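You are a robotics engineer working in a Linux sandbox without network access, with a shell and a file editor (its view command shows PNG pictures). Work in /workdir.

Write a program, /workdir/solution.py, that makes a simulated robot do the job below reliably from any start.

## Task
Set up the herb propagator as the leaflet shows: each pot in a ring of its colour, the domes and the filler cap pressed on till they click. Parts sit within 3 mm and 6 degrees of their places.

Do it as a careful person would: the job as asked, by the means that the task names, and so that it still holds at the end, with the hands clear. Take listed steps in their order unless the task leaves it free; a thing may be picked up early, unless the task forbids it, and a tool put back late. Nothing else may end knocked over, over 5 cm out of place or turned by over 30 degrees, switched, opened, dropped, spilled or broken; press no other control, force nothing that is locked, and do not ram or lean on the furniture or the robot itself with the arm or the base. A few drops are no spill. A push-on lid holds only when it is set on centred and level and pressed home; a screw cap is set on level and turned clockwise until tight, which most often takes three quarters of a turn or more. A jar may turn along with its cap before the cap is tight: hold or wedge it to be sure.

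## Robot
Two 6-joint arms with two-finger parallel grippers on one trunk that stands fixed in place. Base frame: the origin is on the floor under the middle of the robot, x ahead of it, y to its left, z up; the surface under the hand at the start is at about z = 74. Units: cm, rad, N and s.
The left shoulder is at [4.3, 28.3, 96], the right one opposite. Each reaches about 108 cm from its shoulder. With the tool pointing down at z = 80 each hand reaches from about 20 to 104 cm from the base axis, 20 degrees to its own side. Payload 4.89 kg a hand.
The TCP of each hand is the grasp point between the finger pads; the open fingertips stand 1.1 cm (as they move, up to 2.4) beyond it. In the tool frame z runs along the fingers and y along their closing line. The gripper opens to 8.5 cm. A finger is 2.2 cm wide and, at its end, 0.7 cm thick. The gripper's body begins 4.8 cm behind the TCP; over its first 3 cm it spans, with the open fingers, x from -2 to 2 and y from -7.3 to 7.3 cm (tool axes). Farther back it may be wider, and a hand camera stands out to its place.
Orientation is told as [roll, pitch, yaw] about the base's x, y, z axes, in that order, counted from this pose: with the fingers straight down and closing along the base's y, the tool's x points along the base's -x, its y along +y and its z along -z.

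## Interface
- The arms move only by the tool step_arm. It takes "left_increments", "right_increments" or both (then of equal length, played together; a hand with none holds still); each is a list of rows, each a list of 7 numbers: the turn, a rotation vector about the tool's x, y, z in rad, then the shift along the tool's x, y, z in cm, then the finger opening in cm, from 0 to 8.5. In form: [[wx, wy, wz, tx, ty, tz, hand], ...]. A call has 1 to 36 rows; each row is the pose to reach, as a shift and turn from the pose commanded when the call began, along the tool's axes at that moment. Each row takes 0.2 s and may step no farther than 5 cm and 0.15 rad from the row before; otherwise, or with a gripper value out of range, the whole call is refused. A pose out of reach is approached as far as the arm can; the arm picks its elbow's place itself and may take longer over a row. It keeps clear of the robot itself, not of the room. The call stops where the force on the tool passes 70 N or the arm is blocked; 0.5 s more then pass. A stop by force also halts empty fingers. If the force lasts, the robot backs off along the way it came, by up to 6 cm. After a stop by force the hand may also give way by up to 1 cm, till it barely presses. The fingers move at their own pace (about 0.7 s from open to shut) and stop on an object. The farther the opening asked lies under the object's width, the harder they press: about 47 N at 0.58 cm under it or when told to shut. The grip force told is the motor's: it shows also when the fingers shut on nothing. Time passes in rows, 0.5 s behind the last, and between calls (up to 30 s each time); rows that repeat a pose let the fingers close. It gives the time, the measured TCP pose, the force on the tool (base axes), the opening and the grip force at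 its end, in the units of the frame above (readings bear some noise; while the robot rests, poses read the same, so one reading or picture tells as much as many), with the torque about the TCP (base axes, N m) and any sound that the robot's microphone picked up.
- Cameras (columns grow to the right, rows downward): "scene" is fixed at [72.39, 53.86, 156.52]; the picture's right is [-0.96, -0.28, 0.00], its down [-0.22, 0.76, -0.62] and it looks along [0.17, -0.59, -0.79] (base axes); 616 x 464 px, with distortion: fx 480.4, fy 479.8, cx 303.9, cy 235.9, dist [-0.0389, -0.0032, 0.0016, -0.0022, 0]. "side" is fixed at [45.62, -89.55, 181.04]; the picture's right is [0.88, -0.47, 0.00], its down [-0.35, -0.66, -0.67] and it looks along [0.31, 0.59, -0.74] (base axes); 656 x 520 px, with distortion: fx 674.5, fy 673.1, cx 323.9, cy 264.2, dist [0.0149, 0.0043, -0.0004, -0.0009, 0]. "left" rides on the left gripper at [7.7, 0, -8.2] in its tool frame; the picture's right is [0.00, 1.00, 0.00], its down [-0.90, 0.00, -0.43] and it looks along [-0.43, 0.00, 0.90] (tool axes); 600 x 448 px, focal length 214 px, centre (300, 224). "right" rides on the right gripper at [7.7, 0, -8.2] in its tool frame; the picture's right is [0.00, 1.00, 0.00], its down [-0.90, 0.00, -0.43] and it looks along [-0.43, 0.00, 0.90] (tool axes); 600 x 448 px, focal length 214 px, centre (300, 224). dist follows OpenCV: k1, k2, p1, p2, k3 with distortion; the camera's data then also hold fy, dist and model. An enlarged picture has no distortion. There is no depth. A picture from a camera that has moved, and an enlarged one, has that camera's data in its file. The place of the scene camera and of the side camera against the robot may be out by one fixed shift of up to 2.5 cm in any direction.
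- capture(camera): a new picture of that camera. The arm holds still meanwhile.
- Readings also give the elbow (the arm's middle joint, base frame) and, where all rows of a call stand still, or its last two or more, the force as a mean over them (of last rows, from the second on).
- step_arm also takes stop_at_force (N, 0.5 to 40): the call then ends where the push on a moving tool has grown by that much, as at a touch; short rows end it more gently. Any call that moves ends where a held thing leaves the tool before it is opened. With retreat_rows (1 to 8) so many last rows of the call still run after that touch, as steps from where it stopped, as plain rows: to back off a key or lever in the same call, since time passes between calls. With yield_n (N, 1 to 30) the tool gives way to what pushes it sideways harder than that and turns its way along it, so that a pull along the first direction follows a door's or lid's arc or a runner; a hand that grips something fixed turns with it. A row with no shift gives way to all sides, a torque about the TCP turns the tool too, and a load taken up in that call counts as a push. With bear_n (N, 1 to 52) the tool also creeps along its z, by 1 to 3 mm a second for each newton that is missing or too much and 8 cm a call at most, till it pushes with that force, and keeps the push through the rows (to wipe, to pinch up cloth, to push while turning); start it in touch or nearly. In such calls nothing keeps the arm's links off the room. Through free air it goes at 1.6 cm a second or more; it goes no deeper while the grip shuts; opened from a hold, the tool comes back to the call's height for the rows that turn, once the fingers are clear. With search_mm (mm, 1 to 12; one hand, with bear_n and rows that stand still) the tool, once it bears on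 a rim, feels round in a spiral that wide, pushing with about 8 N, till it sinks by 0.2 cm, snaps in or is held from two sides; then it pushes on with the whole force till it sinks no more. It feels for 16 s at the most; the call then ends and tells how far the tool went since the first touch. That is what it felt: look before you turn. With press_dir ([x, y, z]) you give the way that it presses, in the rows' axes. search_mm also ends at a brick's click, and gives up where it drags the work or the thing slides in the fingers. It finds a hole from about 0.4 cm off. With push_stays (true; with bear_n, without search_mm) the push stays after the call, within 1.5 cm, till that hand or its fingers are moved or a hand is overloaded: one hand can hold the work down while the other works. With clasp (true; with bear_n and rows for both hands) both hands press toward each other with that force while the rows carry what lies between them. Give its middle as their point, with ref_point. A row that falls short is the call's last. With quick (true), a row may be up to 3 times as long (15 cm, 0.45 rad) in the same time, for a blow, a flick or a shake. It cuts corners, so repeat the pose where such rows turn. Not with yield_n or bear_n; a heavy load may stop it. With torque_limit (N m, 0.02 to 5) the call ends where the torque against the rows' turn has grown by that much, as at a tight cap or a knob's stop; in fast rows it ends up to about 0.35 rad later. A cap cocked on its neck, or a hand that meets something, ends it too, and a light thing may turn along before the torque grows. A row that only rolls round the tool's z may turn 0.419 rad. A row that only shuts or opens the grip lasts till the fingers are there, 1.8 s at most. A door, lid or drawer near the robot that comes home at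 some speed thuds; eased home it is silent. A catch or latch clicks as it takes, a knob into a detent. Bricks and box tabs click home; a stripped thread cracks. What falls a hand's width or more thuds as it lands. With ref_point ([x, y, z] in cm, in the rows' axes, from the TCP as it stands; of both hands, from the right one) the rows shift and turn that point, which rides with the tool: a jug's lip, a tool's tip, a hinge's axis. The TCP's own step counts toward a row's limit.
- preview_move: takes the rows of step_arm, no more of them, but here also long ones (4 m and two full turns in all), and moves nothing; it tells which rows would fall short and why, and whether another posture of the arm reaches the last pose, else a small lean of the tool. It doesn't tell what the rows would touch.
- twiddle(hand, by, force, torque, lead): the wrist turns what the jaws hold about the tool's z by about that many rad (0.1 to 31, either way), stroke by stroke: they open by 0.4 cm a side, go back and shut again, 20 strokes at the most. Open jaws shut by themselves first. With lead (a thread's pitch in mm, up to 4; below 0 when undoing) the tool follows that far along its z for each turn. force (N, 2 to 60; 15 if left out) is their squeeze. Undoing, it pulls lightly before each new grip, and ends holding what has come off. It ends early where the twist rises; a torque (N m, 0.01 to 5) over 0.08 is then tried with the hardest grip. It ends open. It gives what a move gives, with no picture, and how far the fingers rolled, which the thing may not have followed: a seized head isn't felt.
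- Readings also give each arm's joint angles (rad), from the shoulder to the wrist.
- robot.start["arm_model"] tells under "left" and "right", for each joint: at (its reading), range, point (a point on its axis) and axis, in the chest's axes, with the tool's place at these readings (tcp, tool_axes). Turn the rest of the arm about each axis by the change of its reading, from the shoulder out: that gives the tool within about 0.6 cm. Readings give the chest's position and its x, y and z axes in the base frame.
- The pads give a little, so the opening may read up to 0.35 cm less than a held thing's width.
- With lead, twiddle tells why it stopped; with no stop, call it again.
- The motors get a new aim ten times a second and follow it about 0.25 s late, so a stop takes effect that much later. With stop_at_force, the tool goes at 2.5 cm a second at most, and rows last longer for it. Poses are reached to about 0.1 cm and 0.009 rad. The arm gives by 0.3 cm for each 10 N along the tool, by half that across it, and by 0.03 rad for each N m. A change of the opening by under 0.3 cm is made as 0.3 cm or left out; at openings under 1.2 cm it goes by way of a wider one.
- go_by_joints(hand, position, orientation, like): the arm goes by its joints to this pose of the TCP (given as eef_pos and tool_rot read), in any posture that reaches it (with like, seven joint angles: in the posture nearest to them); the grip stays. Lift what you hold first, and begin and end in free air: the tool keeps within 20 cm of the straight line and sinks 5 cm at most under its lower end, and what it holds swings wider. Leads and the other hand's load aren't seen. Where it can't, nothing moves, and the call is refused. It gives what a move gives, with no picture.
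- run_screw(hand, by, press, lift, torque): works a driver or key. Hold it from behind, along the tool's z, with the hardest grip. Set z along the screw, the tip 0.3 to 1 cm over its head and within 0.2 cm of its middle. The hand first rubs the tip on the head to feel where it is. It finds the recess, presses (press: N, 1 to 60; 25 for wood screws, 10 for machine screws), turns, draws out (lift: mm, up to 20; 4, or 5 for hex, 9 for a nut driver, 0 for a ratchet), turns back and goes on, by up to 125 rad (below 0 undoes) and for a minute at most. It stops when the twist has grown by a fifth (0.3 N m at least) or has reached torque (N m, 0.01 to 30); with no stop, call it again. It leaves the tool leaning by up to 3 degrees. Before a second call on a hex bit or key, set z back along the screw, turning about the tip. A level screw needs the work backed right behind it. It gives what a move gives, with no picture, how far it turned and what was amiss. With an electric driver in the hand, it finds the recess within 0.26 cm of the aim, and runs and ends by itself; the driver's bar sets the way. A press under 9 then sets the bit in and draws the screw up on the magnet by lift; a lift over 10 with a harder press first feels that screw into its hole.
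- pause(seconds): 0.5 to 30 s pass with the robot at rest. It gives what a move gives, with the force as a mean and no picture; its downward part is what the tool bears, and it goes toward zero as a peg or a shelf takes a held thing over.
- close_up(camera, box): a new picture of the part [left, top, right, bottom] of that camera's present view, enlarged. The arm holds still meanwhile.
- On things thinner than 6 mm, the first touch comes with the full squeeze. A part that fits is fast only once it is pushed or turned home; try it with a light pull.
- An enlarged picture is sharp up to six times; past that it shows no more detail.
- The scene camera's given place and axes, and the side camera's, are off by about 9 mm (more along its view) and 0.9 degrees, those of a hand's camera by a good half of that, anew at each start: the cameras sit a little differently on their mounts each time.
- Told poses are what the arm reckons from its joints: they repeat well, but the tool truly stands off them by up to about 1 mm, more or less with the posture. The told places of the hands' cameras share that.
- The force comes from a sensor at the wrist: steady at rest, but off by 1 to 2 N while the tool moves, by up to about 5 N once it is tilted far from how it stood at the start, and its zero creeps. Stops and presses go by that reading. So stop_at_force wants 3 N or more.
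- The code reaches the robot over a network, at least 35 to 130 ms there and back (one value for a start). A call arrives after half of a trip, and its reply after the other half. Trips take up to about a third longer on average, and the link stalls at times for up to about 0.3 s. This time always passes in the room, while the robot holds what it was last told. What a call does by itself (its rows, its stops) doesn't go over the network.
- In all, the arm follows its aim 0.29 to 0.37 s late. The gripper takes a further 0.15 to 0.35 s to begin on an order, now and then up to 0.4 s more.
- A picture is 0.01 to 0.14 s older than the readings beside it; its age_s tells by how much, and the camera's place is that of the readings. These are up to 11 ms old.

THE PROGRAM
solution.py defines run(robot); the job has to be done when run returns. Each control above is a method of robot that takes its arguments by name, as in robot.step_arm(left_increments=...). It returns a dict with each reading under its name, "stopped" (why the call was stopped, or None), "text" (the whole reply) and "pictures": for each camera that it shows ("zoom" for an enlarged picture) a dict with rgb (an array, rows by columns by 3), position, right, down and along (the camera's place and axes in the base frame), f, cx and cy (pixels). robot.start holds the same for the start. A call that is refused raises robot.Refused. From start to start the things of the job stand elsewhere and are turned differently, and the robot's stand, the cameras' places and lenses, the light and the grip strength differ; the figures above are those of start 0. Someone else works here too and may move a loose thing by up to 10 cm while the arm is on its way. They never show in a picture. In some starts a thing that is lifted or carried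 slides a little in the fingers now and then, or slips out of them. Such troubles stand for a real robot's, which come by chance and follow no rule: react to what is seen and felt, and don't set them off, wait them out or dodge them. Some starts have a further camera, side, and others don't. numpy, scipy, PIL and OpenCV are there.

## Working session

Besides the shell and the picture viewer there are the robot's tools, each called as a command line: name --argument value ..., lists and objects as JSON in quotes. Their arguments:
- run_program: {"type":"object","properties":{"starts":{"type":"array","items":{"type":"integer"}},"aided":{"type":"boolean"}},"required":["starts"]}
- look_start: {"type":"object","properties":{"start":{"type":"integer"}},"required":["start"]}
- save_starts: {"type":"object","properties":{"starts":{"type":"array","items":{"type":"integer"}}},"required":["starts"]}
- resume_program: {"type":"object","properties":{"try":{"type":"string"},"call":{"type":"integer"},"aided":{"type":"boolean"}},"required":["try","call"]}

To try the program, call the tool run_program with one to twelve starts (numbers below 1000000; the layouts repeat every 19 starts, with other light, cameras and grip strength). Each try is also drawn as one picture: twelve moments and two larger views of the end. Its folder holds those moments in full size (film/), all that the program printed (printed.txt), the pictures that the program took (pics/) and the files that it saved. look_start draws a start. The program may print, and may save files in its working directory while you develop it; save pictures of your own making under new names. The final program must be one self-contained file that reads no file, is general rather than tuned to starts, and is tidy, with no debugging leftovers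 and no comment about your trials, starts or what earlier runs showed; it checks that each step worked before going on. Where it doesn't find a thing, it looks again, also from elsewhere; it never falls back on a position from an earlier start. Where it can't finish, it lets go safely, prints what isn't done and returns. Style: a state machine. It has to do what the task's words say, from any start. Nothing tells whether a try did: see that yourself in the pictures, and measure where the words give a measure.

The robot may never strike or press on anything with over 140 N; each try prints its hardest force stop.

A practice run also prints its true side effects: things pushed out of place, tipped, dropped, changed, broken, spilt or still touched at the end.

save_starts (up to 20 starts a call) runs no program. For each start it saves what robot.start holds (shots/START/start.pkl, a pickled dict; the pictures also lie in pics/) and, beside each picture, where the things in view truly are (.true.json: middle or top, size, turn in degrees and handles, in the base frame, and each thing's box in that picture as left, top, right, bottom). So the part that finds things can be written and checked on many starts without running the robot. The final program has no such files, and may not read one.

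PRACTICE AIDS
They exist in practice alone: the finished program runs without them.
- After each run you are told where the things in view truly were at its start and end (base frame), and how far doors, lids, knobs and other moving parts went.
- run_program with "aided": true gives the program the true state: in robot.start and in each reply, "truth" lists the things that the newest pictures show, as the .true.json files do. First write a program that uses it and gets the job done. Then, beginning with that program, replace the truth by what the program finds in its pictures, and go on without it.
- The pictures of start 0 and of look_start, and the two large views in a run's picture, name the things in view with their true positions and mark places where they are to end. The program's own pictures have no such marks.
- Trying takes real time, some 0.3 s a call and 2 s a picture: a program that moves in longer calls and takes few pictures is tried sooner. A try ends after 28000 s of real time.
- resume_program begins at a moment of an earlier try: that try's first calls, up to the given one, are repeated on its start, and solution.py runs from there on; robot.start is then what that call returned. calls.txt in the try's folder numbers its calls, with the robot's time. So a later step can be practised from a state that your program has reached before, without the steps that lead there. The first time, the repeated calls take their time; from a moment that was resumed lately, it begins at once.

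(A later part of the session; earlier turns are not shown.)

```bash
cd /workdir && sed -n 1,370p src/c_job.py
```

```text
# ---------------------------------------------------------------- the job

HOVER = 2.0
ARM_STIFFNESS = np.array([40.0, 40.0, 16.0])
PRESS_FORCES = (18, 30, 42, 53)
MOST_TRIES, MOST_SEARCHES = 10, 4
GOOD_FIT, SURE_FIT, POOR_FIT = 0.5, 0.6, 0.35
UPRIGHT = (1.0, 1.0, 0.25, 0.003, 0.003, 0.001)
STANDING = (1.0, 1.0, 0.01, 0.003, 0.003, 0.001)
FALLEN = (1.0, 1.0, 0.25, 0.05, 0.05, 0.05)
ANY_WAY = (1.0, 1.0, 1.0, 0.3, 0.3, 0.3)
SEARCH_SPOTS = ((82, 30), (98, 35), (80, 5), (78, 52), (102, 12), (102, 55), (66, 25))
CALIBRATION_VIEWS = ((-2.8, 0.7), (-2.8, 0.0), (-1.6, 0.1, 0.35), (-0.3, -0.3), (1.4, 0.1, -0.35))
THREE_SIDES = ((-1.5, 0.2, 0.4), (-2.7, 0.0), (-2.7, 0.75))


@dataclass(eq=False)
class Part:
    """A part that is not in its place yet, and from how far it was last measured."""
    model: Model
    pose: Pose
    seen_from: float = 0.0

    @property
    def middle(self):
        return self.model.middle(self.pose)

    @property
    def solids(self):
        return self.model.placed(self.pose)

    @property
    def slack(self):
        return FALLEN if self.pose.lean > 0.1 or self.model is DECK else UPRIGHT


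@dataclass(eq=False)
class Seat:
    """A place in the deck's frame; filled is where its part was seen once it was put there."""
    model: Model
    where: str
    pose: Pose
    under: "Seat" = None
    filled: Pose = None
    clicked: bool = False
    tries: int = 0

    @property
    def done(self):
        return self.filled is not None and (self.clicked or not self.model.clicks)

    @property
    def workable(self):
        return not self.done and self.tries < MOST_TRIES and (self.under is None or self.under.done)

    @property
    def target(self):
        """What goes on or into another part follows that one."""
        if self.under and self.under.filled:
            return self.pose.shifted((self.under.filled.at - self.under.pose.at) * [1, 1, 0])
        return self.pose

    def takes(self, pose):
        """Whether a part at that pose sits in this place."""
        return flat_distance(pose.at, self.target.at) < 0.35 and abs(pose.at[2] - self.pose.at[2]) < 0.5 and pose.lean < 0.08


def leaflet_steps():
    deck = Seat(DECK, "in the trough", place(0, 0, 0))
    pots = [Seat(POTS[colour], f"in the {'back' if y > 0 else 'front'} {colour} ring", place(x, y, -3.0), deck)
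            for colour, x, y in RINGS]
    domes = [Seat(DOME, "on the pot " + pot.where, pot.pose.shifted(4.8 * UP), pot) for pot in pots]
    tube = Seat(TUBE, "in LEVEL", place(*LEVEL, -3.2), deck)
    return [[deck], [Seat(CAP, "in FILL", place(*FILL, -0.8), deck)],
            pots, domes, [tube], [Seat(FLOAT, "in the gauge tube", place(*LEVEL, -3.4), tube)]]


def flat_distance(a, b):
    return np.linalg.norm((a - b)[..., :2], axis=-1)


def locate(model, picture, height, screens=lambda pose: ()):
    """The best fit of the deck or the trough anywhere in a picture, or None."""
    fits = [fit(model, guess, [picture], (2, 2, 0.6, 0.01, 0.01, 0.1), 2.0, screens(guess))
            for guess in sightings(model, picture, height, 8)]
    return max((found for found in fits if found.score > GOOD_FIT), key=lambda found: found.score, default=None)


class Job:
    """The state machine: each state is a method that returns the next one."""

    def __init__(self, robot):
        self.arms = [Arm(robot, "left"), Arm(robot, "right")]
        self.steps = leaflet_steps()
        self.seats = sum(self.steps, [])
        self.table = TABLE_ABOUT
        self.base = None
        self.loose, self.unread = [], []
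        self.clues, self.dead_ends, self.lost_at = [], [], []
        self.seat = self.part = self.grip = self.held = None
        self.searches = self.misses = 0
        self.inspected = False

    def run(self):
        state = self.find_deck
        while state:
            state = state()

    # ------------------------------------------------------------ what is where

    @property
    def deck_is_in(self):
        return self.seats[0].done

    @property
    def floor(self):
        return self.table + TRAY_HEIGHT

    @property
    def present_step(self):
        """The places that are next in the leaflet's order."""
        return next(filter(None, ([seat for seat in step if seat.workable] for step in self.steps)), [])

    @property
    def wanted(self):
        """The kinds of part that the present step needs and that have yet to be found."""
        return [model for model in dict.fromkeys(seat.model for seat in self.present_step) if self.missing(model) > 0]

    def fitted(self, base, *without):
        """The solids of the parts that are in the deck, were that at base."""
        return [solid for seat in self.seats[1:] if seat.filled and seat not in without
                for solid in seat.model.placed(base @ seat.filled)]

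    def built(self, *without):
        """The solids of the propagator as it stands."""
        if self.base is None:
            return []
        return TROUGH.placed(self.base) + DECK.placed(self.base) * self.deck_is_in + self.fitted(self.base, *without)

    def standing(self, *without):
        return [solid for part in self.loose if part not in without for solid in part.solids]

    def obstacles(self, *without):
        return self.built(*without) + self.standing(*without)

    def look_alikes(self, holes):
        """The known solids whose colours a fallen part's could be taken for."""
        inside = [cylinder(2.9, -0.1, 0, x, y) for _, x, y in RINGS] + [cylinder(1.3, -0.1, 0, *spot) for spot in (FILL, LEVEL)]
        if not self.deck_is_in:
            inside = []
        return (TROUGH.placed(self.base) + self.fitted(self.base) + self.standing()
                + [solid.placed(self.base) for solid in inside * holes])

    def missing(self, model):
        """How many parts of a kind are neither in their places nor known to stand elsewhere."""
        return (sum(seat.model is model and not seat.filled for seat in self.seats)
                - sum(part.model is model for part in self.loose))

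    def note_parts(self, picture):
        """Bring the standing parts up to date with a picture; True if any stands in a new place."""
        propagator = block(30, 16, -LEDGE_HEIGHT, 0.6).placed(self.base)
        screens, changed = self.built() + [propagator], False
        fallen = self.standing(*(part for part in self.loose if part.slack is UPRIGHT or part.model is DECK))
        for model in dict.fromkeys(seat.model for seat in self.seats[1:] if not seat.filled):
            look_alikes = fallen + ([] if model in (CAP, FLOAT) else screens)
            if model in POTS.values():
                look_alikes += [block(30, 16, -1, 0.5).placed(part.pose) for part in self.loose if part.model is DECK]
            for guess in sightings(model, picture, self.table + 0.3, 30):
                distance = np.linalg.norm(guess.at - picture.eye.at)
                known = self.known(model, guess, 0.9)
                if known and known.seen_from < 1.3 * distance or distance > 55:
                    continue
                mark = guess.point([[0, 0, model.marks.height]])
                if not picture.shows(mark, screens)[0] or any(solid.crossed(picture.eye.at, mark, beyond=True)[0] for solid in look_alikes):
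                    continue
                found = fit(model, guess, [picture], STANDING, screens=screens)
                known = self.known(model, found.pose, 2.0)
                if found.score < (GOOD_FIT if known else SURE_FIT) or known and known.seen_from < 1.3 * distance and self.known(model, found.pose, 0.9):
                    continue
                changed |= not self.known(model, found.pose, 0.6)
                if known:
                    known.pose, known.seen_from = found.pose, distance
                else:
                    self.add_part(Part(model, found.pose, distance))
        return changed

    def known(self, model, pose, within):
        return next((part for part in self.loose if part.model is model and flat_distance(part.pose.at, pose.at) < within), None)

    def add_part(self, new):
        """A part that is seen takes the place of whatever was thought to stand there."""
        self.loose = [part for part in self.loose if (part.model is DECK) != (new.model is DECK) or
                      flat_distance(part.middle, new.middle) > 0.3 * (part.model.width + new.model.width)] + [new]

    def doubt(self, part):
        """Forget where a part is, till that place has been examined."""
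        self.loose = [other for other in self.loose if other is not part]
        self.clues.append((part.model, part.middle))

    def measure(self, model, guess, slack, screens):
        """Fit a part to a close-up; None if it isn't there."""
        found = fit(model, guess, [self.arm.look(guess.point(model.points))], slack, screens=screens)
        return found.pose if found.score > GOOD_FIT else None

    def measure_base(self, picture, in_front=()):
        """Bring the propagator's place up to date; False if the picture doesn't show it."""
        model, height = DECK if self.deck_is_in else TROUGH, self.table + LEDGE_HEIGHT

        def screens(base):
            return [solid for solid in (*in_front, *self.standing(), *self.fitted(base)) if solid.top > height + 0.7]

        found = fit(model, place(*self.base.at[:2], height, self.base.yaw), [picture],
                    (1, 1, 0.1, 0.004, 0.004, 0.05), 0.8, screens(self.base))
        if found.score < GOOD_FIT:
            found = locate(model, picture, height, screens)
        if found:
            self.base = found.pose
        return bool(found)

    def measure_held(self):
        """Bring the part's pose in the fingers up to date; False if the picture doesn't show it."""
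        model, tool = self.seat.model, self.arm.pose
        picture = self.arm.look((tool @ self.held).point(model.points))
        slack = (0.4, 0.1, 0.4, 0.01, 0.03, 0.01) if model is not DECK else (0.5, 0.3, 0.5, 0.1, 0.1, 0.1)
        found = fit(model, picture.tool @ self.held, [picture], slack, frame=tool.axes)
        if found.score < SURE_FIT:
            pads = place(0, 0, fingertip(model.width) - 0.7)
            guesses = [pads @ Pose(slide * self.held.axis, turn([0, swing, 0])) @ pads.inverse() @ self.held
                       for swing in (-0.4, -0.2, 0, 0.2, 0.4) for slide in (0, -0.7)]
            fits = [fit(model, picture.tool @ guess, [picture], slack, 1.0, frame=tool.axes) for guess in guesses]
            found = max([found, *fits], key=lambda found: found.score)
        if found.score > GOOD_FIT:
            self.held = picture.tool.inverse() @ found.pose
        return found.score > GOOD_FIT

    def free_spot(self):
        """A clear place on the table between the arms, in front of the propagator."""
        spots = np.array([[self.base.at[0] - 15, y, self.table] for y in (0, 7, -7, 14, -14)])
        room = np.min([solid.distance(spots + 3 * UP) for solid in self.obstacles()], axis=0)
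        return spots[np.minimum(room, 5).argmax()]

    # ------------------------------------------------------------ getting about

    def other(self, arm):
        return self.arms[arm is self.arms[0]]

    def take_arm(self, arm):
        """Send the other arm to its rest if it is in the way."""
        self.arm = self.other(arm)
        if np.linalg.norm(self.arm.pose.at - self.arm.rest_pose().at) > 2:
            self.travel(self.arm.rest_pose())
        self.arm = arm

    def take_arm_for(self, spot):
        self.take_arm(min((arm for arm in self.arms if arm.camera.calibrated),
                          key=lambda arm: flat_distance(spot, arm.base) - 8 * (arm is self.arm)))

    def travel(self, goal, opening=None):
        """Go up, across above everything near the way, and down."""
        arm, start = self.arm, self.arm.pose
        points = hand_points(arm.gap // 1, arm.gap // 1)
        if self.held:
            points = np.vstack([points, self.held.point(self.seat.model.points)])
        way = np.linspace(start.at, goal.at, 30)
        span = 18 if self.held and self.seat.model is DECK else 10
        tops = [solid.top for solid in self.obstacles() if flat_distance(way, solid.pose.at).min() < span + solid.half[0]]
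        height = max(tops + [self.table + 7]) + HOVER
        up, over = (pose.shifted(max(height - pose.point(points)[:, 2].min(), 0) * UP) for pose in (start, goal))
        if up.at[2] > start.at[2] + 0.3 and not arm.move(up, step=2.5):
            return False
        return arm.move(*([over] if over.at[2] > goal.at[2] + 0.3 else []), goal, opening=opening)

    def view(self, target, distance=30.0, turned=-2.7, pitch=0.4, roll=0.0, enlarge=None):
        self.travel(self.arm.vantage(target, distance, turned, pitch, roll), FULLY_OPEN)
        return self.arm.look(enlarge)

    def search_views(self, arms):
        for x, y in SEARCH_SPOTS:
            for arm in arms:
                self.take_arm(arm)
                yield self.view(np.array([x, y * arm.sign, self.table]), 32.0)

    def hunting_views(self):
        """Views from where a part was lost, then from all over the table."""
        for spot in self.lost_at:
            self.take_arm_for(spot)
            yield self.view(spot)
        yield from self.search_views([arm for arm in (self.arm, self.other(self.arm)) if arm.camera.calibrated])

    def calibrate(self, deck):
        """Fit the hand camera's place together with the deck's; False if the pictures disagree."""
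        camera = self.arm.camera
        pictures = [self.view(deck.at, 25.0, *angles) for angles in CALIBRATION_VIEWS]
        found = fit(DECK, deck, pictures, (2, 2, 0.1, 0.01, 0.01, 0.1), 2.0, camera=camera)
        camera.calibrated = found.score > 0.85
        if not camera.calibrated:
            camera.mount = CAMERA_MOUNT
            return False
        camera.gain = np.mean([white_gain(picture, found.pose) for picture in pictures], axis=0)
        if self.deck_is_in:
            self.base = found.pose
        else:
            self.loose, self.table = [Part(DECK, found.pose)], found.pose.at[2] - DECK_THICKNESS - TRAY_HEIGHT
        self.unread += pictures
        return True

    def hover_over(self, model, pose, tool):
        """The tool's pose lifted till the fingertips are clear above the part."""
        top = max(pose.point(model.points)[:, 2].max(), self.table + 6)
        return tool.shifted((top + HOVER - tool.point(hand_points(model.width, model.width))[:, 2].min()) * UP)

    def let_go(self):
        arm, model = self.arm, self.seat.model
        self.part, self.held = Part(model, arm.pose @ self.held), None
        arm.grip(model.width + FINGER_PLAY)
        arm.rise(self.hover_over(model, self.part.pose, arm.pose).at[2] - arm.pose.at[2])

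    def take_hold(self, pose):
        """Shut the fingers on the part at that pose; its pose in them, or None if they missed it."""
        arm, model = self.arm, self.seat.model
        arm.grip(model.width - model.squeeze)
        if not arm.holds(model):
            arm.grip(model.width + FINGER_PLAY)
            return None
        held = arm.pose.inverse() @ pose
        return held.shifted([0, -held.point([model.grip_x, 0, model.band[0]])[1], 0])

    def seat_tool(self):
        """Where the tool has to be for the held part to be home."""
        return self.base @ self.seat.target @ self.grip.spin @ self.held.inverse()

    # ------------------------------------------------------------ planning

    def sites(self, part, seat):
        lowest = part.pose.point(part.model.points)[:, 2].min()
        start = Site(part.pose, self.obstacles(), min(self.floor, lowest - 0.15) if part.pose.lean > 0.5 else self.floor)
        goal = (self.base @ seat.target).shifted(0.6 * UP * (seat.model in POTS.values()))
        return start, Site(goal, [] if seat.model is DECK else self.obstacles(part, seat.under), self.floor)

    def plan(self, part, seat):
        """The best way to bring a part to a place, by one hand or else by both; None if there is none."""
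        arms, (start, goal) = [arm for arm in self.arms if arm.camera.calibrated], self.sites(part, seat)
        grips = [grip for arm in arms if (grip := plan_grip(arm, part.model, start, goal))]
        if part.pose.lean > 0.5 and len(arms) == 2 and not any(grip.cost < 3 for grip in grips):
            point = self.free_spot() + 19 * UP
            grips += [grip for arm in arms if (grip := plan_hand_over(arm, self.other(arm), part.model, start, goal, point))]
        return min(grips, key=lambda grip: grip.cost + 0.15 * (grip.arm is not self.arm) + bool(grip.next_grip), default=None)

    # ------------------------------------------------------------ states: finding things

    def find_deck(self):
        for picture in self.search_views(self.arms):
            self.arm.camera.gain = white_gain(picture)
            found = locate(DECK, picture, self.floor + DECK_THICKNESS)
            if found:
                self.arm.camera.gain = white_gain(picture, found.pose)
                if self.calibrate(place(*found.pose.at[:2], self.floor + DECK_THICKNESS, found.pose.yaw)):
                    return self.find_trough
        return self.finish

    def find_trough(self):
        height = self.table + LEDGE_HEIGHT
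        for y in (0, 25, -25):
            found = locate(TROUGH, self.view(np.array([82, y, self.table]), 32.0), height, lambda pose: self.standing())
            if found:
                guess = place(*found.pose.at[:2], height, found.pose.yaw)
                pictures = [self.view(guess.at, 22.0, *angles, enlarge=guess.point(TROUGH.points))
```

```bash
cd /workdir && sed -n 371,720p src/c_job.py; cat src/dev.py; cat build.sh
```

```text
                            for angles in ((-2.8, 0.25), (-2.3, 0.3))]
                found = fit(TROUGH, guess, pictures, (1, 1, 0.01, 0.0003, 0.0003, 0.05), 1.0, self.standing())
                if found.score > SURE_FIT:
                    self.base = found.pose
                    return self.choose
        return self.finish

    def calibrate_other(self):
        self.take_arm(next(arm for arm in self.arms if not arm.camera.calibrated))
        for distance in (28.0, 36.0, 32.0):
            picture = self.view(self.base.at, distance)
            self.arm.camera.gain = white_gain(picture)
            found = fit(DECK, self.base, [picture], (2, 2, 0.6, 0.01, 0.01, 0.1), 2.0)
            if found.score < GOOD_FIT:
                found = locate(DECK, picture, self.base.at[2])
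            if found:
                self.arm.camera.gain = white_gain(picture, found.pose)
                if self.calibrate(place(*found.pose.at[:2], self.base.at[2], found.pose.yaw)):
                    return self.choose
        return self.finish

    def choose(self):
        """Pick the next place in the leaflet's order, a part for it and the way to hold that."""
        while self.unread:
            self.note_parts(self.unread.pop(0))
        self.clues = [(model, spot) for model, spot in self.clues if self.missing(model) > 0]
        if self.clues:
            return self.examine
        seats = self.present_step
        if not seats:
            return self.finish if self.inspected or not self.deck_is_in else self.inspect
        if self.deck_is_in and not all(arm.camera.calibrated for arm in self.arms):
            return self.calibrate_other
        self.seat = next((seat for seat in seats if seat.filled), None)
        if self.seat:
            return self.press
        if self.wanted and not self.searches:
            return self.search
        for part in sorted(self.loose, key=lambda part: min(flat_distance(part.pose.at, arm.base) for arm in self.arms)):
            nearest = min(self.arms, key=lambda arm: flat_distance(part.pose.at, arm.base))
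            for seat in sorted(seats, key=lambda seat: -flat_distance(self.base.point(seat.pose.at), nearest.base)):
                if seat.model is part.model and (grip := self.plan(part, seat)):
                    self.part, self.seat, self.grip = part, seat, grip
                    return self.approach
        if self.searches < MOST_SEARCHES:
            for part in [part for part in self.loose if any(seat.model is part.model for seat in seats)]:
                self.doubt(part)
            return self.hunt
        for seat in seats:
            seat.tries = MOST_TRIES
        self.searches = 0
        return self.choose

    def search(self):
        """Look over the table till every part of the present step is seen standing."""
        self.searches += 1
        for picture in self.search_views([arm for arm in (self.arm, self.other(self.arm)) if arm.camera.calibrated]):
            self.note_parts(picture)
            if not self.wanted:
                return self.choose
        return self.hunt

    def hunt(self):
        """Look for a missing part's colour where nothing is known to be, and for parts that were knocked."""
        self.searches += 1
        for picture in self.hunting_views() if not self.clues else ():
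            if flat_distance(picture.eye.at, self.base.at) < 20:
                self.measure_base(picture)
            tiles = self.arm.tiles()
            for part in list(self.loose):
                if any(flat_distance(part.middle, spot) < 18 for spot in self.lost_at):
                    found = fit(part.model, part.pose, tiles, STANDING, screens=self.obstacles(part))
                    if found.seen.sum() > 30 and (found.score < GOOD_FIT or flat_distance(found.pose.at, part.pose.at) > 0.7):
                        self.doubt(part)
            for model in self.wanted:
                spots = [spot for tile in tiles for spot in stray_spots(model, tile, self.table + 2.5, self.look_alikes(True))]
                new = [spot for _, spot in sorted(spots, key=lambda spot: -spot[0])
                       if not any(flat_distance(spot, old) < 4 for old in self.dead_ends)]
                self.clues[:0] = [(model, spot) for spot in new[:4]]
            if self.clues:
                break
        self.lost_at = []
        return self.choose

    def examine(self):
        """Look at a spot from three sides to find how a part lies there, if one does."""
        model, spot = self.clues.pop(0)
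        if any(flat_distance(spot, old) < 2 for old in self.dead_ends):
            return self.choose
        self.take_arm_for(spot)
        around = None if model is DECK else spot + 7 * np.vstack([np.eye(3), -np.eye(3)])
        pictures = [self.view(spot, 22.0 if model is not DECK else 30.0, *angles, enlarge=around) for angles in THREE_SIDES]
        if self.deck_is_in and flat_distance(spot, self.base.at) < 17:
            self.measure_base(self.arm.look())
        if model is DECK:
            guesses = [guess for height in (1, 4, 7) for guess in sightings(DECK, pictures[1], self.table + height, 3)]
        else:
            guesses = any_way_up(model, spot, pictures, self.look_alikes(False), self.table)[:60]
        screens = self.obstacles(*(seat.under for seat in self.seats if seat.model is model))
        fits = sorted((fit(model, guess, pictures, ANY_WAY, 1.5, screens) for guess in guesses), key=lambda found: -found.score)
        fits = [fit(model, found.pose, pictures, ANY_WAY, 1.0, screens) for found in fits[:5]]
        found = max(fits, key=lambda found: found.score, default=None)
        if found is None or found.score < 0.45:
            self.dead_ends.append(spot)
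        elif not self.note_seated(model, found.pose):
            self.add_part(Part(model, found.pose))
        return self.choose

    def note_seated(self, model, pose):
        """Mark the place as filled in which a part sits, if it sits in one."""
        local = self.base.inverse() @ pose
        for seat in self.seats[1:]:
            if seat.model is model and not seat.filled and seat.under.filled and seat.takes(local):
                seat.filled, self.searches, self.dead_ends = local, 0, []
                return True
        return False

    # ------------------------------------------------------------ states: moving a part

    def approach(self):
        """Hover over the part and see that it, and what is round it, still stand where they did."""
        part, model = self.part, self.part.model
        self.take_arm(self.grip.arm)
        if not self.travel(self.hover_over(model, part.pose, part.pose @ self.grip.tool), model.width + FINGER_PLAY):
            self.seat.tries += 1
            self.travel(self.arm.rest_pose())
            return self.choose
        if self.note_parts(self.arm.look()):
            return self.choose
        pose = self.measure(model, part.pose, part.slack, self.obstacles(part))
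        if pose is None:
            self.seat.tries += 1
            self.doubt(part)
            return self.choose
        part.pose = pose
        return self.grasp

    def grasp(self):
        arm, part, model = self.arm, self.part, self.part.model
        self.seat.tries += 1
        goal = part.pose @ self.grip.tool
        hover = self.hover_over(model, part.pose, goal)
        arm.feel(hover.shifted(-HOVER / 2 * UP), goal)
        pose = self.measure(model, part.pose, np.multiply(part.slack, 0.55), self.obstacles(part))
        if pose and flat_distance(pose.at, part.pose.at) < 0.6 and arm.pose.at[2] < goal.at[2] + 0.4:
            part.pose, goal = pose, pose @ self.grip.tool
            if flat_distance(goal.at, arm.pose.at) > 0.2:
                arm.feel(goal)
            self.held = self.take_hold(part.pose)
            if self.held:
                self.loose.remove(part)
                self.misses, self.inspected, self.seat.clicked = 0, False, False
                return self.hand_over if self.grip.next_grip else self.carry
        arm.rise(hover.at[2] - arm.pose.at[2])
        self.doubt(part)
        return self.choose

    def hand_over(self):
        """Hold a part that had fallen over out to the other hand, which takes it the right way up."""
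        giver, grip, model = self.arm, self.grip.next_grip, self.seat.model
        arrived = self.travel(self.grip.meeting @ self.held.inverse())
        if not giver.holds(model):
            return self.lost
        if not (arrived and self.measure_held()):
            return self.put_back
        pose = giver.pose @ self.held
        goal, self.arm = pose @ grip.tool, grip.arm
        met = self.arm.move(goal.shifted(-STAND_OFF * goal.axis), opening=model.width + FINGER_PLAY) and self.arm.feel(goal)
        held = met and self.take_hold(pose)
        if held:
            giver.grip(model.width + FINGER_PLAY)
        leaving, self.arm = (giver, grip.arm) if held else (grip.arm, giver)
        leaving.draw_back()
        leaving.move(leaving.rest_pose())
        if not held:
            return self.put_back
        self.held, self.grip = held, grip
        self.part.pose = Pose(self.free_spot(), (self.base @ grip.spin).axes)
        return self.carry

    def carry(self):
        """Bring the part over its place; the deck stops short, where the trough still shows."""
        goal = self.seat_tool().shifted((self.seat.model.depth + HOVER) * UP)
        if self.seat.model is DECK:
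            goal = goal.shifted(14 * UP - 13 * self.base.axes[:, 1])
        arrived = self.travel(goal)
        if not self.arm.holds(self.seat.model):
            return self.lost
        return self.align if arrived else self.put_back

    def align(self):
        """Measure the place and the held part from the same spot and line them up."""
        arm, model = self.arm, self.seat.model
        for _ in range(4):
            before, upright = self.base, self.seat_tool().axis
            if not self.measure_base(arm.look(), model.placed(arm.pose @ self.held)) or not self.measure_held():
                return self.put_back
            if model is DECK and flat_distance(before.point(TROUGH.points), self.base.point(TROUGH.points)).max() < 1.2:
                self.base = before
            goal = self.seat_tool().shifted((model.depth + HOVER) * UP)
            if goal.axis @ upright < np.cos(0.25):
                return self.put_back
            off = flat_distance(goal.at, arm.pose.at)
            if off < 0.5:
                return self.insert
            self.travel(goal) if off > 2 else arm.move(goal)
            if not arm.holds(model):
                return self.lost
            if model is DECK:
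                break
        return self.insert

    def insert(self):
        arm, model = self.arm, self.seat.model
        home, arm.clicked = self.seat_tool(), False
        arm.feel(home.shifted((model.depth + 0.8) * UP), home.shifted(model.shy * UP))
        if not arm.holds(model):
            return self.lost
        if arm.pose.at[2] - home.at[2] < max(0.45, 0.35 * model.depth, model.shy + 0.2):
            self.let_go()
            self.seat.clicked = arm.clicked
            return self.check if model is not DECK else self.check_deck
        self.misses += 1
        arm.rise(home.at[2] + model.depth + HOVER - arm.pose.at[2])
        return self.carry if self.misses < 2 and model is not DECK else self.put_back

    def check_deck(self):
        """See that the deck lies level on the trough's ledges."""
        found = fit(DECK, self.base, [self.arm.look()], (1, 1, 0.5, 0.05, 0.05, 0.05), 0.8)
        if found.score > GOOD_FIT and found.pose.lean < 0.014 and abs(found.pose.at[2] - self.base.at[2]) < 0.35:
            self.base, self.table, self.seat.filled = found.pose, found.pose.at[2] - LEDGE_HEIGHT, self.seat.pose
            self.searches = 0
            return self.choose
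        self.loose.append(Part(DECK, found.pose))
        return self.find_trough

    def check(self):
        """See that the part sits in its place."""
        seat, model = self.seat, self.seat.model
        if self.measure_base(self.arm.look(), model.placed(self.base @ seat.target)):
            pose = self.measure(model, self.base @ seat.target, (0.3, 0.3, 0.15, 0.01, 0.01, 0.001), self.built(seat, seat.under))
            if pose and self.note_seated(model, pose):
                return self.choose
        self.doubt(self.part)
        return self.inspect

    def press(self):
        """Push the part home with the shut fingertips, a little harder each time, till it clicks."""
        seat = self.seat
        seat.tries += 1
        for arm in (self.arm, self.other(self.arm)):
            touch = plan_press(arm, (self.base @ seat.filled).point([0, 0, seat.model.height]), self.obstacles(seat), self.floor)
            if touch:
                break
        else:
            return self.choose
        self.take_arm(arm)
        if flat_distance(touch.at, arm.pose.at) > 3:
            self.travel(touch.shifted(HOVER * UP))
        arm.move(touch.shifted(HOVER * UP), opening=0)
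        arm.grip(0)
        arm.clicked, unloaded = False, arm.force
        if not arm.feel(touch.shifted(0.8 * UP), touch.shifted(-UP)):
            contact, pushed = arm.pose, np.zeros(3)
            for force in PRESS_FORCES:
                if arm.clicked or arm.pose.at[2] < contact.at[2] - 0.8:
                    break
                more = np.clip((arm.force - unloaded - force * UP) / ARM_STIFFNESS, [-0.2, -0.2, -1.1], 0.2)
                arm.move(arm.pose.shifted(more), step=0.5)
                pushed += more
            arm.move(arm.pose.shifted(-pushed), arm.pose.shifted(HOVER * UP - pushed), step=1.0)
        else:
            arm.rise(HOVER + 1)
        seat.clicked = arm.clicked
        if seat.clicked:
            return self.choose
        arm.grip(seat.model.width + FINGER_PLAY)
        self.part, seat.filled = Part(seat.model, self.base @ seat.filled), None
        self.misses += 1
        if self.misses % 3 or seat.tries >= MOST_TRIES - 2:
            return self.check
        self.loose.append(self.part)
        return self.choose

    # ------------------------------------------------------------ states: trouble and the end

    def put_back(self):
        """Set the held part down where it came from."""
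        arm, model = self.arm, self.seat.model
        home = self.part.pose @ self.held.inverse()
        self.travel(home.shifted((2 + HOVER) * UP))
        arm.feel(home.shifted(-0.3 * UP))
        if not arm.holds(model):
            return self.lost
        self.let_go()
        if model is DECK:
            self.loose.append(self.part)
            return self.find_trough
        self.doubt(self.part)
        return self.inspect

    def lost(self):
        """The part has left the fingers."""
        self.held = None
        self.arm.rise(4)
        self.lost_at, self.dead_ends, self.searches = [np.r_[self.arm.pose.at[:2], self.table]], [], 0
        return self.hunt

    def inspect(self):
        """See from two sides that the topmost part in each place still sits there."""
        self.take_arm_for(self.base.at)
        pictures = [self.view(self.base.at, 24.0, *angles) for angles in THREE_SIDES[1:]]
        if not self.measure_base(pictures[0]) and not self.measure_base(self.view(self.base.at, 38.0, -2.0)):
            return self.finish
        for seat in reversed(self.seats[1:]):
            if seat.filled and not any(other.under is seat and other.filled for other in self.seats):
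                found = fit(seat.model, self.base @ seat.filled, pictures, UPRIGHT, screens=self.built(seat, seat.under))
                if found.score < POOR_FIT or not seat.takes(self.base.inverse() @ found.pose):
                    self.doubt(Part(seat.model, self.base @ seat.filled))
                    seat.filled = None
        self.inspected = True
        return self.choose

    def finish(self):
        for arm in self.arms:
            self.arm = arm
            self.travel(arm.rest_pose())
        undone = Counter(seat.model.name for seat in self.seats if not seat.done)
        print("Not in place: " + ", ".join(f"{count} x {name}" for name, count in undone.items()) if undone else "The propagator is set up.")


def run(robot):
    Job(robot).run()


# ================================================================ dev only
import pickle as _pk, time as _t, traceback as _tb, json as _js
np.set_printoptions(precision=2, suppress=True, linewidth=200)
def tool_angles(axes): return Rotation.from_matrix(axes @ TOOL_DOWN).as_euler("xyz")
_LOG = open("log.txt", "w")
def _log(*a):
    print(*a, file=_LOG); _LOG.flush()
_D = dict(call=0, pic=0, fits=[], truth=None, t0=_t.time(), time=0.0, quiet=False)

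class _Robot:
    def __init__(s, r): s.r, s.start, s.Refused = r, r.start, r.Refused
    def __getattr__(s, name):
        f = getattr(s.r, name)
        def g(**kw):
            o = f(**kw); _D["call"] += 1; _D["time"] = o.get("time", _D["time"])
            if "truth" in o and o["truth"]: _D["truth"] = o["truth"]
            for k, p in (o.get("pictures") or {}).items(): p["id"] = "p%d" % _D["pic"]; _D["pic"] += 1
            if name == "step_arm":
                h = "left" if "left_increments" in kw else "right"
                extra = [l.replace("hand out of reach, approached as far as the arm can", "OOR").replace("the force on the tool changed by as much as was asked", "touch")[:70] for l in o["text"].split("\n") if not l.startswith(("left_", "right_", "chest", "time", "left joints", "right joints"))]
                _log("   #%d %.0fs %s %drows" % (_D["call"], o["time"], h[0], len(kw[h + "_increments"])), np.array(o[h + "_eef_pos"]), np.array(o[h + "_tool_rot"]), "F", o[h + "_ft_force"], "gap", o[h + "_finger_gap"], o[h + "_grip_force"], extra or "")
            return o
        return g

_pinit = Picture.__init__
def _pi(s, shot, camera, gap):
    _pinit(s, shot, camera, gap); s.id, s.gap = shot.get("id"), gap
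Picture.__init__ = _pi

def _sol(x): return (x.pose.at, x.pose.axes, x.half, x.is_round)
_fit = fit
def fit(model, guess, pictures, slack, reach=0.6, screens=(), frame=None, camera=None, **kw):
    c = pictures[0].camera; m0 = c.mount
    r = _fit(model, guess, pictures, slack, reach, screens, frame, camera, **kw)
    tr = ""
    if _D["truth"]:
        key = model.name.split()[0] if "pot" in model.name else model.name
        mid = r.pose.point([0, 0, {"deck": 1.05, "trough": -1.7, "dome": 2.4, "filler cap": 1.2, "gauge tube": 3.8, "float": 4.95}.get(model.name, 2.7)])
        ts = [t for t in _D["truth"] if key in t["name"]]
        if ts:
            t = min(ts, key=lambda t: np.linalg.norm(mid - t["centre"])); tr = "ERR %s tilt %s" % (mid - t["centre"], t["tilt"]) + (" yaw %s" % t["yaw"] if model in (DECK, TROUGH) else "")
    if _D.get("state") == "examine" and reach == 1.5: return r
    if r.score > 0.45 or not _D["quiet"]:
        _log("      fit%d %s %s s%.2f" % (len(_D["fits"]), model.name, pictures[-1].id, r.score), r.pose.at, "d", r.pose.at - guess.at, "ax(deg)", np.degrees(r.pose.axis[:2]).round(1), "yaw %.2f" % np.degrees(r.pose.yaw) if model in (DECK, TROUGH) else "%s/%s" % (r.matched.astype(int), r.seen.astype(int)), tr, ("mount %s" % (c.mount.at - CAMERA_MOUNT.at)) if camera else "")
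        _D["fits"].append(dict(model=model.name, guess=(guess.at, guess.axes), pics=[(p.id, p.gap) for p in pictures], slack=slack, reach=reach, screens=[_sol(x) for x in screens], frame=frame, cal=camera is not None, mount=(m0.at, m0.axes), gain=c.gain, pose=(r.pose.at, r.pose.axes), score=r.score, truth=_D["truth"], kw=kw, state=_D.get("state"), quiet=_D["quiet"]))
    return r

_np = Job.note_parts
def _note(s, *a, **k):
    _D["quiet"] = True; r = _np(s, *a, **k); _D["quiet"] = False
    if r: _log("      loose:", "; ".join("%s %s" % (p.model.name, p.pose.at.round(1)) for p in s.loose))
    return r
Job.note_parts = _note

_DROP = float("DROPS"); _rng = None; _dropped = set()
_carry = Job.carry
def carry(s):
    global _rng
    if _rng is None: _rng = np.random.default_rng(int(1000 * abs(s.base.at[0] + s.base.at[1])) % 100000)
    if s.seat not in _dropped and _rng.random() < _DROP * (0.5 if s.seat.model is DECK else 1):
        a = s.arm; m = s.seat.model; goal = s.seat_tool(); p = a.pose
        at = p.at + (goal.at - p.at) * [1, 1, 0] * _rng.uniform(0, 1) ** 2 * 0.8
        tilt = turn(np.r_[_rng.normal(size=2), 0] * 0.35 * (m is not DECK))
        if (tilt @ p.axes)[2, 2] > -0.6: tilt = np.eye(3)
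        s.travel(Pose(at + (7.5 + 2 * (m in (TUBE, FLOAT, CAP))) * UP, tilt @ p.axes)); a.grip(m.width + 1.5); _log("      FORCED DROP", m.name); _D["drops"] = _D.get("drops", 0) + 1
        _dropped.add(s.seat); return s.lost
    _dropped.add(s.seat)
    return _carry(s)
Job.carry = carry

def _run(s):
    state = s.find_deck; seq = []
    while state:
        _log("== %s call %d t %.0f real %.0f" % (state.__name__, _D["call"], _D["time"], _t.time() - _D["t0"]), s.seat and (s.seat.model.name, s.seat.where, s.seat.tries))
        if state.__name__ == "approach": _log("      grip", s.grip.arm.side, "cost %.2f" % s.grip.cost, "pick", tool_angles((s.part.pose @ s.grip.tool).axes), "put", tool_angles((s.base @ s.seat.target @ s.grip.spin @ s.grip.tool).axes), s.part.pose.at, "lean %.0f" % np.degrees(s.part.pose.lean), "HANDOVER" * bool(s.grip.next_grip))
        if state.__name__ == "examine": _log("      clues", [(m.name, p.round(1).tolist()) for m, p in s.clues])
        seq.append(state.__name__); _D["state"] = state.__name__
        state = state()
    print(" ".join("%s:%d" % (n, seq.count(n)) for n in dict.fromkeys(seq) if n not in ("find_deck", "find_trough", "calibrate_other", "finish", "choose", "release", "check_deck")), "drops", _D.get("drops", 0), "sim %.0f real %.0f calls %d" % (_D["time"], _t.time() - _D["t0"], _D["call"]))
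Job.run = _run

_main = run
def run(robot):
    try: _main(_Robot(robot))
    except Exception: _log(_tb.format_exc()); print(_tb.format_exc()[-700:])
    _pk.dump(_D["fits"], open("fits.pkl", "wb"))
#!/bin/sh
# build.sh [dev [drop probability]]
cd /workdir; cat src/a_vision.py src/b_arm.py src/c_job.py > solution.py
[ "$1" = dev ] && sed "s/DROPS/${2:-0}/" src/dev.py >> solution.py
python -m py_compile solution.py; wc -l solution.py
```

```bash
cd /workdir; cat lg.sh lq.sh tr.py spin.py sf.py h1.py h5.py; ls runs | tail -30
```

```text
#!/bin/bash
# lg.sh 9_0 [fromcall tocall] : compact log; without calls, the state sequence
d=$(printf "runs/%03d_start%s" ${1%_*} ${1#*_})
if [ -z "$2" ]; then grep "^==\|FORCED" $d/log.txt | awk '{s=$2; if(s=="approach"){gsub(/[(),\047]/,"");printf "\n%s %s/%s: ",$4,$9,$(NF-2)} else if(s!="choose"&&s!="release") printf "%s ",substr(s,1,4)}' | awk '{k=$0; sub(/^[0-9]+ /,"",k); if(k==p){n++} else {if(n)print "   (x"n" more)"; n=0; print; p=k}}' | grep -v "gras carr alig inse chec \(pres \)\?$" | cut -c1-150; echo; exit; fi
awk -v a=$2 -v b=$3 '/^==/{on=($4>=a&&$4<=b)} on' $d/log.txt | grep -v "^== choose" | sed -E 's/ +/ /g; s/\[ /[/g; s/ \]/]/g; s/ real [0-9]+//; s/ax\(deg\)/ax/; s/stopped in row/stop/; s/ \((left|right) hand\)//; s/; the commanded.*//; s/-0\.( |\])/0\1/g' | cut -c1-${4:-190}
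#!/bin/bash
# like lg.sh, but without the moves of looking states and with only the best of repeated fits
./lg.sh $1 $2 $3 ${4:-170} | awk '/^==/{e=($2~/examine|hunt|search|inspect/); n=0} e&&/^ #/&&!/stop/{next} /^== examine/{x=1;print;next} /^==/{x=0} x&&/^ fit/&&!/ deck /{if(n++>0)next} /^ loose/{next} {print}'
# tr.py run [substring]: changes in the truth over a run
exec(open('/workdir/off.py').read())
r=sys.argv[1]; key=sys.argv[2] if len(sys.argv)>2 else ''; last={}; lastT=None
for k,f in enumerate(fits(r)):
    T=f['truth']
    if T is None or T==lastT: continue
    lastT=T
    for t in T:
        if key not in t['name']: continue
        c=np.r_[t['centre'],t['tilt']/15]; L=last.setdefault(t['name'],[])
        if L and min(np.abs(c-p).max() for p in L)<.26: continue
        if k>15: print(k,f['pics'][-1][0],f['state'],f['model'],'|',t['name'],t['centre'],'tilt',t['tilt'])
        L.append(c)
exec(open('/workdir/off.py').read())
for r in sys.argv[1:]:
    last=[]; out=[]; lastT=None
    for k,f in enumerate(fits(r)):
        T=f['truth']
        if T is None or T==lastT: continue
        lastT=T; ch=[]; n=0
        for t in T:
            if not t['name'].endswith('pot') or not 77.4<t['centre'][2]<78.5: continue
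            n+=1; p=next((p for p in last if np.hypot(*(np.array(p['centre'][:2])-t['centre'][:2]))<1.5),None)
            if p: ch.append(abs((t['yaw']-p['yaw']+180)%360-180)); last.remove(p)
            last.append(t)
        if f['state']=='check' and f['model']!='deck': out.append(f['model'][0].upper() if 'pot' not in f['model'] else 'p')
        if ch and max(ch)>2: out.append('[%d %s n%d:%d]'%(k,f['state'][:3],sum(c>2 for c in ch),max(ch)))
    print(r,' '.join(out))
# sf.py run k k k ... : refit and draw fits;  pN shows a plain picture
exec(open('/workdir/off.py').read())
ims=[]
for k in sys.argv[1:]:
    if '_' in k: r=k; continue
    if k[0]=='p': im=shot(r,int(k[1:]))['rgb']
    else:
        c=case(r,int(k)); f=fit(**c); print(k,c['model'].name,round(f.score,2),f.pose.at,np.degrees(f.pose.axis[:2]).round(1),f.matched,f.seen)
        im=draw(c['pictures'][-1],[(c['model'],f.pose)],c['screens'])
    cv2.putText(im,k,(5,20),0,.7,(255,0,255),2); ims.append(im)
mont(ims,min(3,len(ims)))
exec(open('/workdir/fd.py').read())
for m,h,c in [(DOME,.5,.03),(CAP,1.4,.15),(TUBE,3.45,.02),(FLOAT,8.9,.03)]+[(p,2.9,.4) for p in POTS.values()]: m.heart,m.least_cover=h,c
MID={"dome":2.4,"filler cap":1.2,"gauge tube":3.8,"float":4.95}
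def kind(nm): return POTS[nm.split()[0]] if nm.endswith("pot") else DOME if "dome" in nm else CAP if "cap" in nm else TUBE if "tube" in nm else FLOAT if "float" in nm else None
def known_of(T,t):
    S=[]
    for q in T:
        m=kind(q['name'])
        if 'trough' in q['name']: S.append(block(29.6,15.6,-3.8,.4).placed(place(*q['centre'][:2],77.8,np.radians(q['yaw']))))
        if m and q['tilt']<5 and np.linalg.norm(np.subtract(q['centre'],t['centre']))>1: S+=m.placed(place(*q['centre'][:2],q['foot_top_z'][0]))
    return S
def cases(r):
    D=data(r); out=[]
    for i,d in enumerate(D):
        if d['tag'].startswith('over') and i+3<len(D)+0 and 't' in D[i+1]: out.append((d,D[i+1:i+4]))
    return out
if __name__=='__main__':
  ims=[]; rng=np.random.default_rng(0)
  for r in sys.argv[1:]:
    for over,V in cases(r):
        t=V[0]['t']; m=kind(t['name']); K=known_of(over['truth'],t); P=[v['pic'] for v in V]; t0=time.time()
        if t['centre'][2]<70: continue
        sp=stray_spots(m,over['pic'],76,K)
        F=any_way_up(m,np.array(t['centre'])+rng.normal(size=3),P,K,74); f=F[0]
        other=next((g for g in F if g.pose.axis@f.pose.axis<.9),f)
        print(r,V[0]['tag'],'tilt',t['tilt'],'spots',[round(flat_distance(s,np.array(t['centre'])),1) for s in sp][:6],'| s%.2f lean %.0f'%(f.score,np.degrees(f.pose.lean)),'err',(f.pose.point([0,0,MID.get(m.name,2.7)])-t['centre']).round(2),'n',sum(g.pose.axis@f.pose.axis>.99 for g in F),len(F),'next %.2f/%.0f'%(other.score,np.degrees(other.pose.lean)),'%.0fs'%(time.time()-t0),flush=True)
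        ims.append(cv2.resize(draw(P[0],[(m,f.pose)],K),(280,209)))
  mont(ims,6)
exec(open('g8.py').read().split("if __name__")[0])
rng=np.random.default_rng(int(sys.argv[1]))
REST={DOME:(145,180),CAP:(59,180),TUBE:(83,95),FLOAT:(90,),POTS['orange']:(75,90,180)}
for it in range(int(sys.argv[2])):
    n=int(rng.integers(19)); j=world(n); j.arms[1].camera.calibrated=True
    m=[DOME,POTS['orange'],DOME,POTS['orange'],CAP,TUBE,FLOAT][it%7]
    for step in j.steps:
        if any(s.model is m for s in step): break
        for s in step: s.filled=s.target; s.clicked=True; j.loose.remove(next(p for p in j.loose if p.model is s.model))
    c=[p for p in j.loose if p.model is m]; p=c[rng.integers(len(c))]; j.loose.remove(p); lean=rng.choice(REST[m]); hd=rng.uniform(0,6.28)
    ax=turn(hd*UP)@turn([0,np.radians(lean),0]); S=np.vstack([s.surface(.5) for s in m.solids[:3]])
    for _ in range(200):
        q=Pose(p.pose.at+rng.normal(size=3)*4*[1,1,0]-ax@[0,0,m.height/2],ax); q=q.shifted((74.4-q.point(S)[:,2].min())*UP)
        if min(s.distance(q.point(S)).min() for s in j.obstacles())>0 and abs(j.base.local(m.middle(q))[:2]/[15,8]).max()>1: break
    part=Part(m,q); j.loose.append(part); seat=next(s for s in j.seats if s.model is m); t=time.time(); g=j.plan(part,seat)
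    o=f'{n:2d} {m.name:11s} lean {lean} head {np.degrees(hd):3.0f} {part.middle[:2].round(0)} {time.time()-t:.0f}s '
    if g:
        pk=q@g.tool; o+=f'{g.arm.side[0]} cost {g.cost:.1f} slant {np.pi-pk.lean:.2f} rel {np.pi-g.tool.lean:.1f}'
        if g.next_grip: h=g.next_grip; o+=f' HAND-OVER rel {np.pi-h.tool.lean:.1f} V {np.pi-(g.meeting@g.tool).lean:.2f} rolls {g.arm.posture(pk).roll:.1f}>{g.arm.posture(g.meeting@g.tool).roll:.1f} {h.arm.posture(g.meeting@h.tool).roll:.1f} y.y {abs(g.tool.axes[:,1]@h.tool.axes[:,1]):.2f}'
    if not g:
        near=sorted((min(s.distance(q.point(S)).min() for s in x.solids),x.model.name[:6]) for x in j.loose if x is not part)[:2]
        tr=min(s.distance(q.point(S)).min() for s in j.built()); j.loose=[part]; o+=' '.join('%s %.1f'%x[::-1] for x in near)+' trough %.1f'%tr+' alone: %s'%bool(j.plan(part,seat))
        print(o,flush=True)
009_start1
009_start10
009_start11
009_start12
009_start3
009_start4
009_start5
009_start6
009_start7
009_start8
009_start9
010_start1
011_start1
012_start1
013_start1
014_start1
015_start1
016_start1
017_start1
017_start3
018_start0
018_start1
018_start10
018_start4
018_start7
018_start9
019_start2
019_start3
019_start5
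019_start8
```

```bash
cd /workdir && cat off.py; python spin.py 19_5 19_2 19_3 19_8; ./lg.sh 19_5 | head -40
```

```text
exec(open('/workdir/src/a_vision.py').read()+open('/workdir/src/b_arm.py').read()+open('/workdir/src/c_job.py').read())
import pickle,glob,time,json,sys,os
def tool_angles(axes): return Rotation.from_matrix(axes @ TOOL_DOWN).as_euler("xyz")
np.set_printoptions(precision=3,suppress=True,linewidth=190)
MODELS={m.name:m for m in [TROUGH,DECK,DOME,CAP,TUBE,FLOAT,*POTS.values()]}
def lp(f,cam,h):
    d=pickle.load(open(f,'rb')); return Picture(d,cam,d['read'][h+'_finger_gap'])
def rundir(r): return glob.glob(f'/workdir/runs/{int(str(r).split("_")[0]):03d}_start{str(r).split("_")[1]}')[0]
def picfiles(r): return [f for f in sorted(glob.glob(rundir(r)+'/pics/*.png'),key=lambda f:int(os.path.basename(f).split('_')[0])) if not os.path.basename(f).startswith('000')]
def shot(r,i):
    f=picfiles(r)[i]; d=json.load(open(f[:-4]+'.json')); d['rgb']=cv2.imread(f)[...,::-1].copy(); return d
_F={}
def fits(r):
    if r not in _F: _F[r]=pickle.load(open(rundir(r)+'/fits.pkl','rb'))
    return _F[r]
def case(r,k):
    f=fits(r)[k]; c=Camera(Pose(*f['mount']),f['gain']); ps=[Picture(shot(r,int(i[1:])),c,g) for i,g in f['pics']]
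    return dict(model=MODELS[f['model']],guess=Pose(*f['guess']),pictures=ps,slack=f['slack'],reach=f['reach'],screens=[Solid(Pose(a,b),h,o) for a,b,h,o in f['screens']],frame=f['frame'],camera=c if f['cal'] else None,**f.get('kw',{}))
def draw(pic,items,screens=(),reach=.15,crop=None):
    im=np.clip(pic.pixels*pic.camera.gain*255,0,255).astype(np.uint8).copy()
    for m,pose in items:
        e=observe(pic,m,pose,reach,screens); uv=pic.project(pose.point(e.points))[0]
        for p,q,w in zip(uv,e.found,e.weights):
            cv2.circle(im,tuple(np.round(p*8).astype(int).tolist()),9,(0,255,255) if w>.3 else (255,0,0),-1,cv2.LINE_AA,3)
            if w>.3 and np.linalg.norm(p-q)>1.2: cv2.circle(im,tuple(np.round(q*8).astype(int).tolist()),8,(255,0,255),-1,cv2.LINE_AA,3)
    return im
def mont(ims,cols,out='/workdir/v/a.png'):
    ims=list(ims)+[np.zeros_like(ims[0])]*(-len(ims)%cols)
    cv2.imwrite(out,np.vstack([np.hstack(ims[i:i+cols]) for i in range(0,len(ims),cols)])[...,::-1])
19_5 [151 che n5:38] D [152 che n3:31] [153 app n3:94] [184 che n1:128] [190 che n3:65] D [191 che n3:22] [192 ins n5:31] [281 hun n5:17] [317 ali n1:3]
19_2 [684 hun n5:26] [739 che n1:85]
19_3 
19_8 
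find find 
19 deck/the: gras carr alig inse chec cali 
48 filler/in: gras carr alig inse chec pres sear 
92 purple/purple: gras carr DROP lost hunt exam 
115 purple/purple: gras carr lost hunt exam 
182 yellow/yellow: gras carr lost hunt exam 
234 dome/orange: gras carr DROP lost hunt exam 
299 dome/orange: gras carr alig inse carr alig inse put_ insp exam exam 
355 dome/orange: gras carr alig inse chec insp exam 
382 dome/purple: gras carr DROP lost hunt exam exam 
412 dome/purple: gras hand carr alig inse chec pres 
443 dome/purple: exam sear hunt exam 
527 dome/yellow: gras hand carr alig inse chec pres 
560 dome/purple: gras hand carr DROP lost hunt exam 
592 dome/purple: exam hunt exam hunt exam hunt exam 
640 float/gauge: gras carr alig inse chec insp fini 
```

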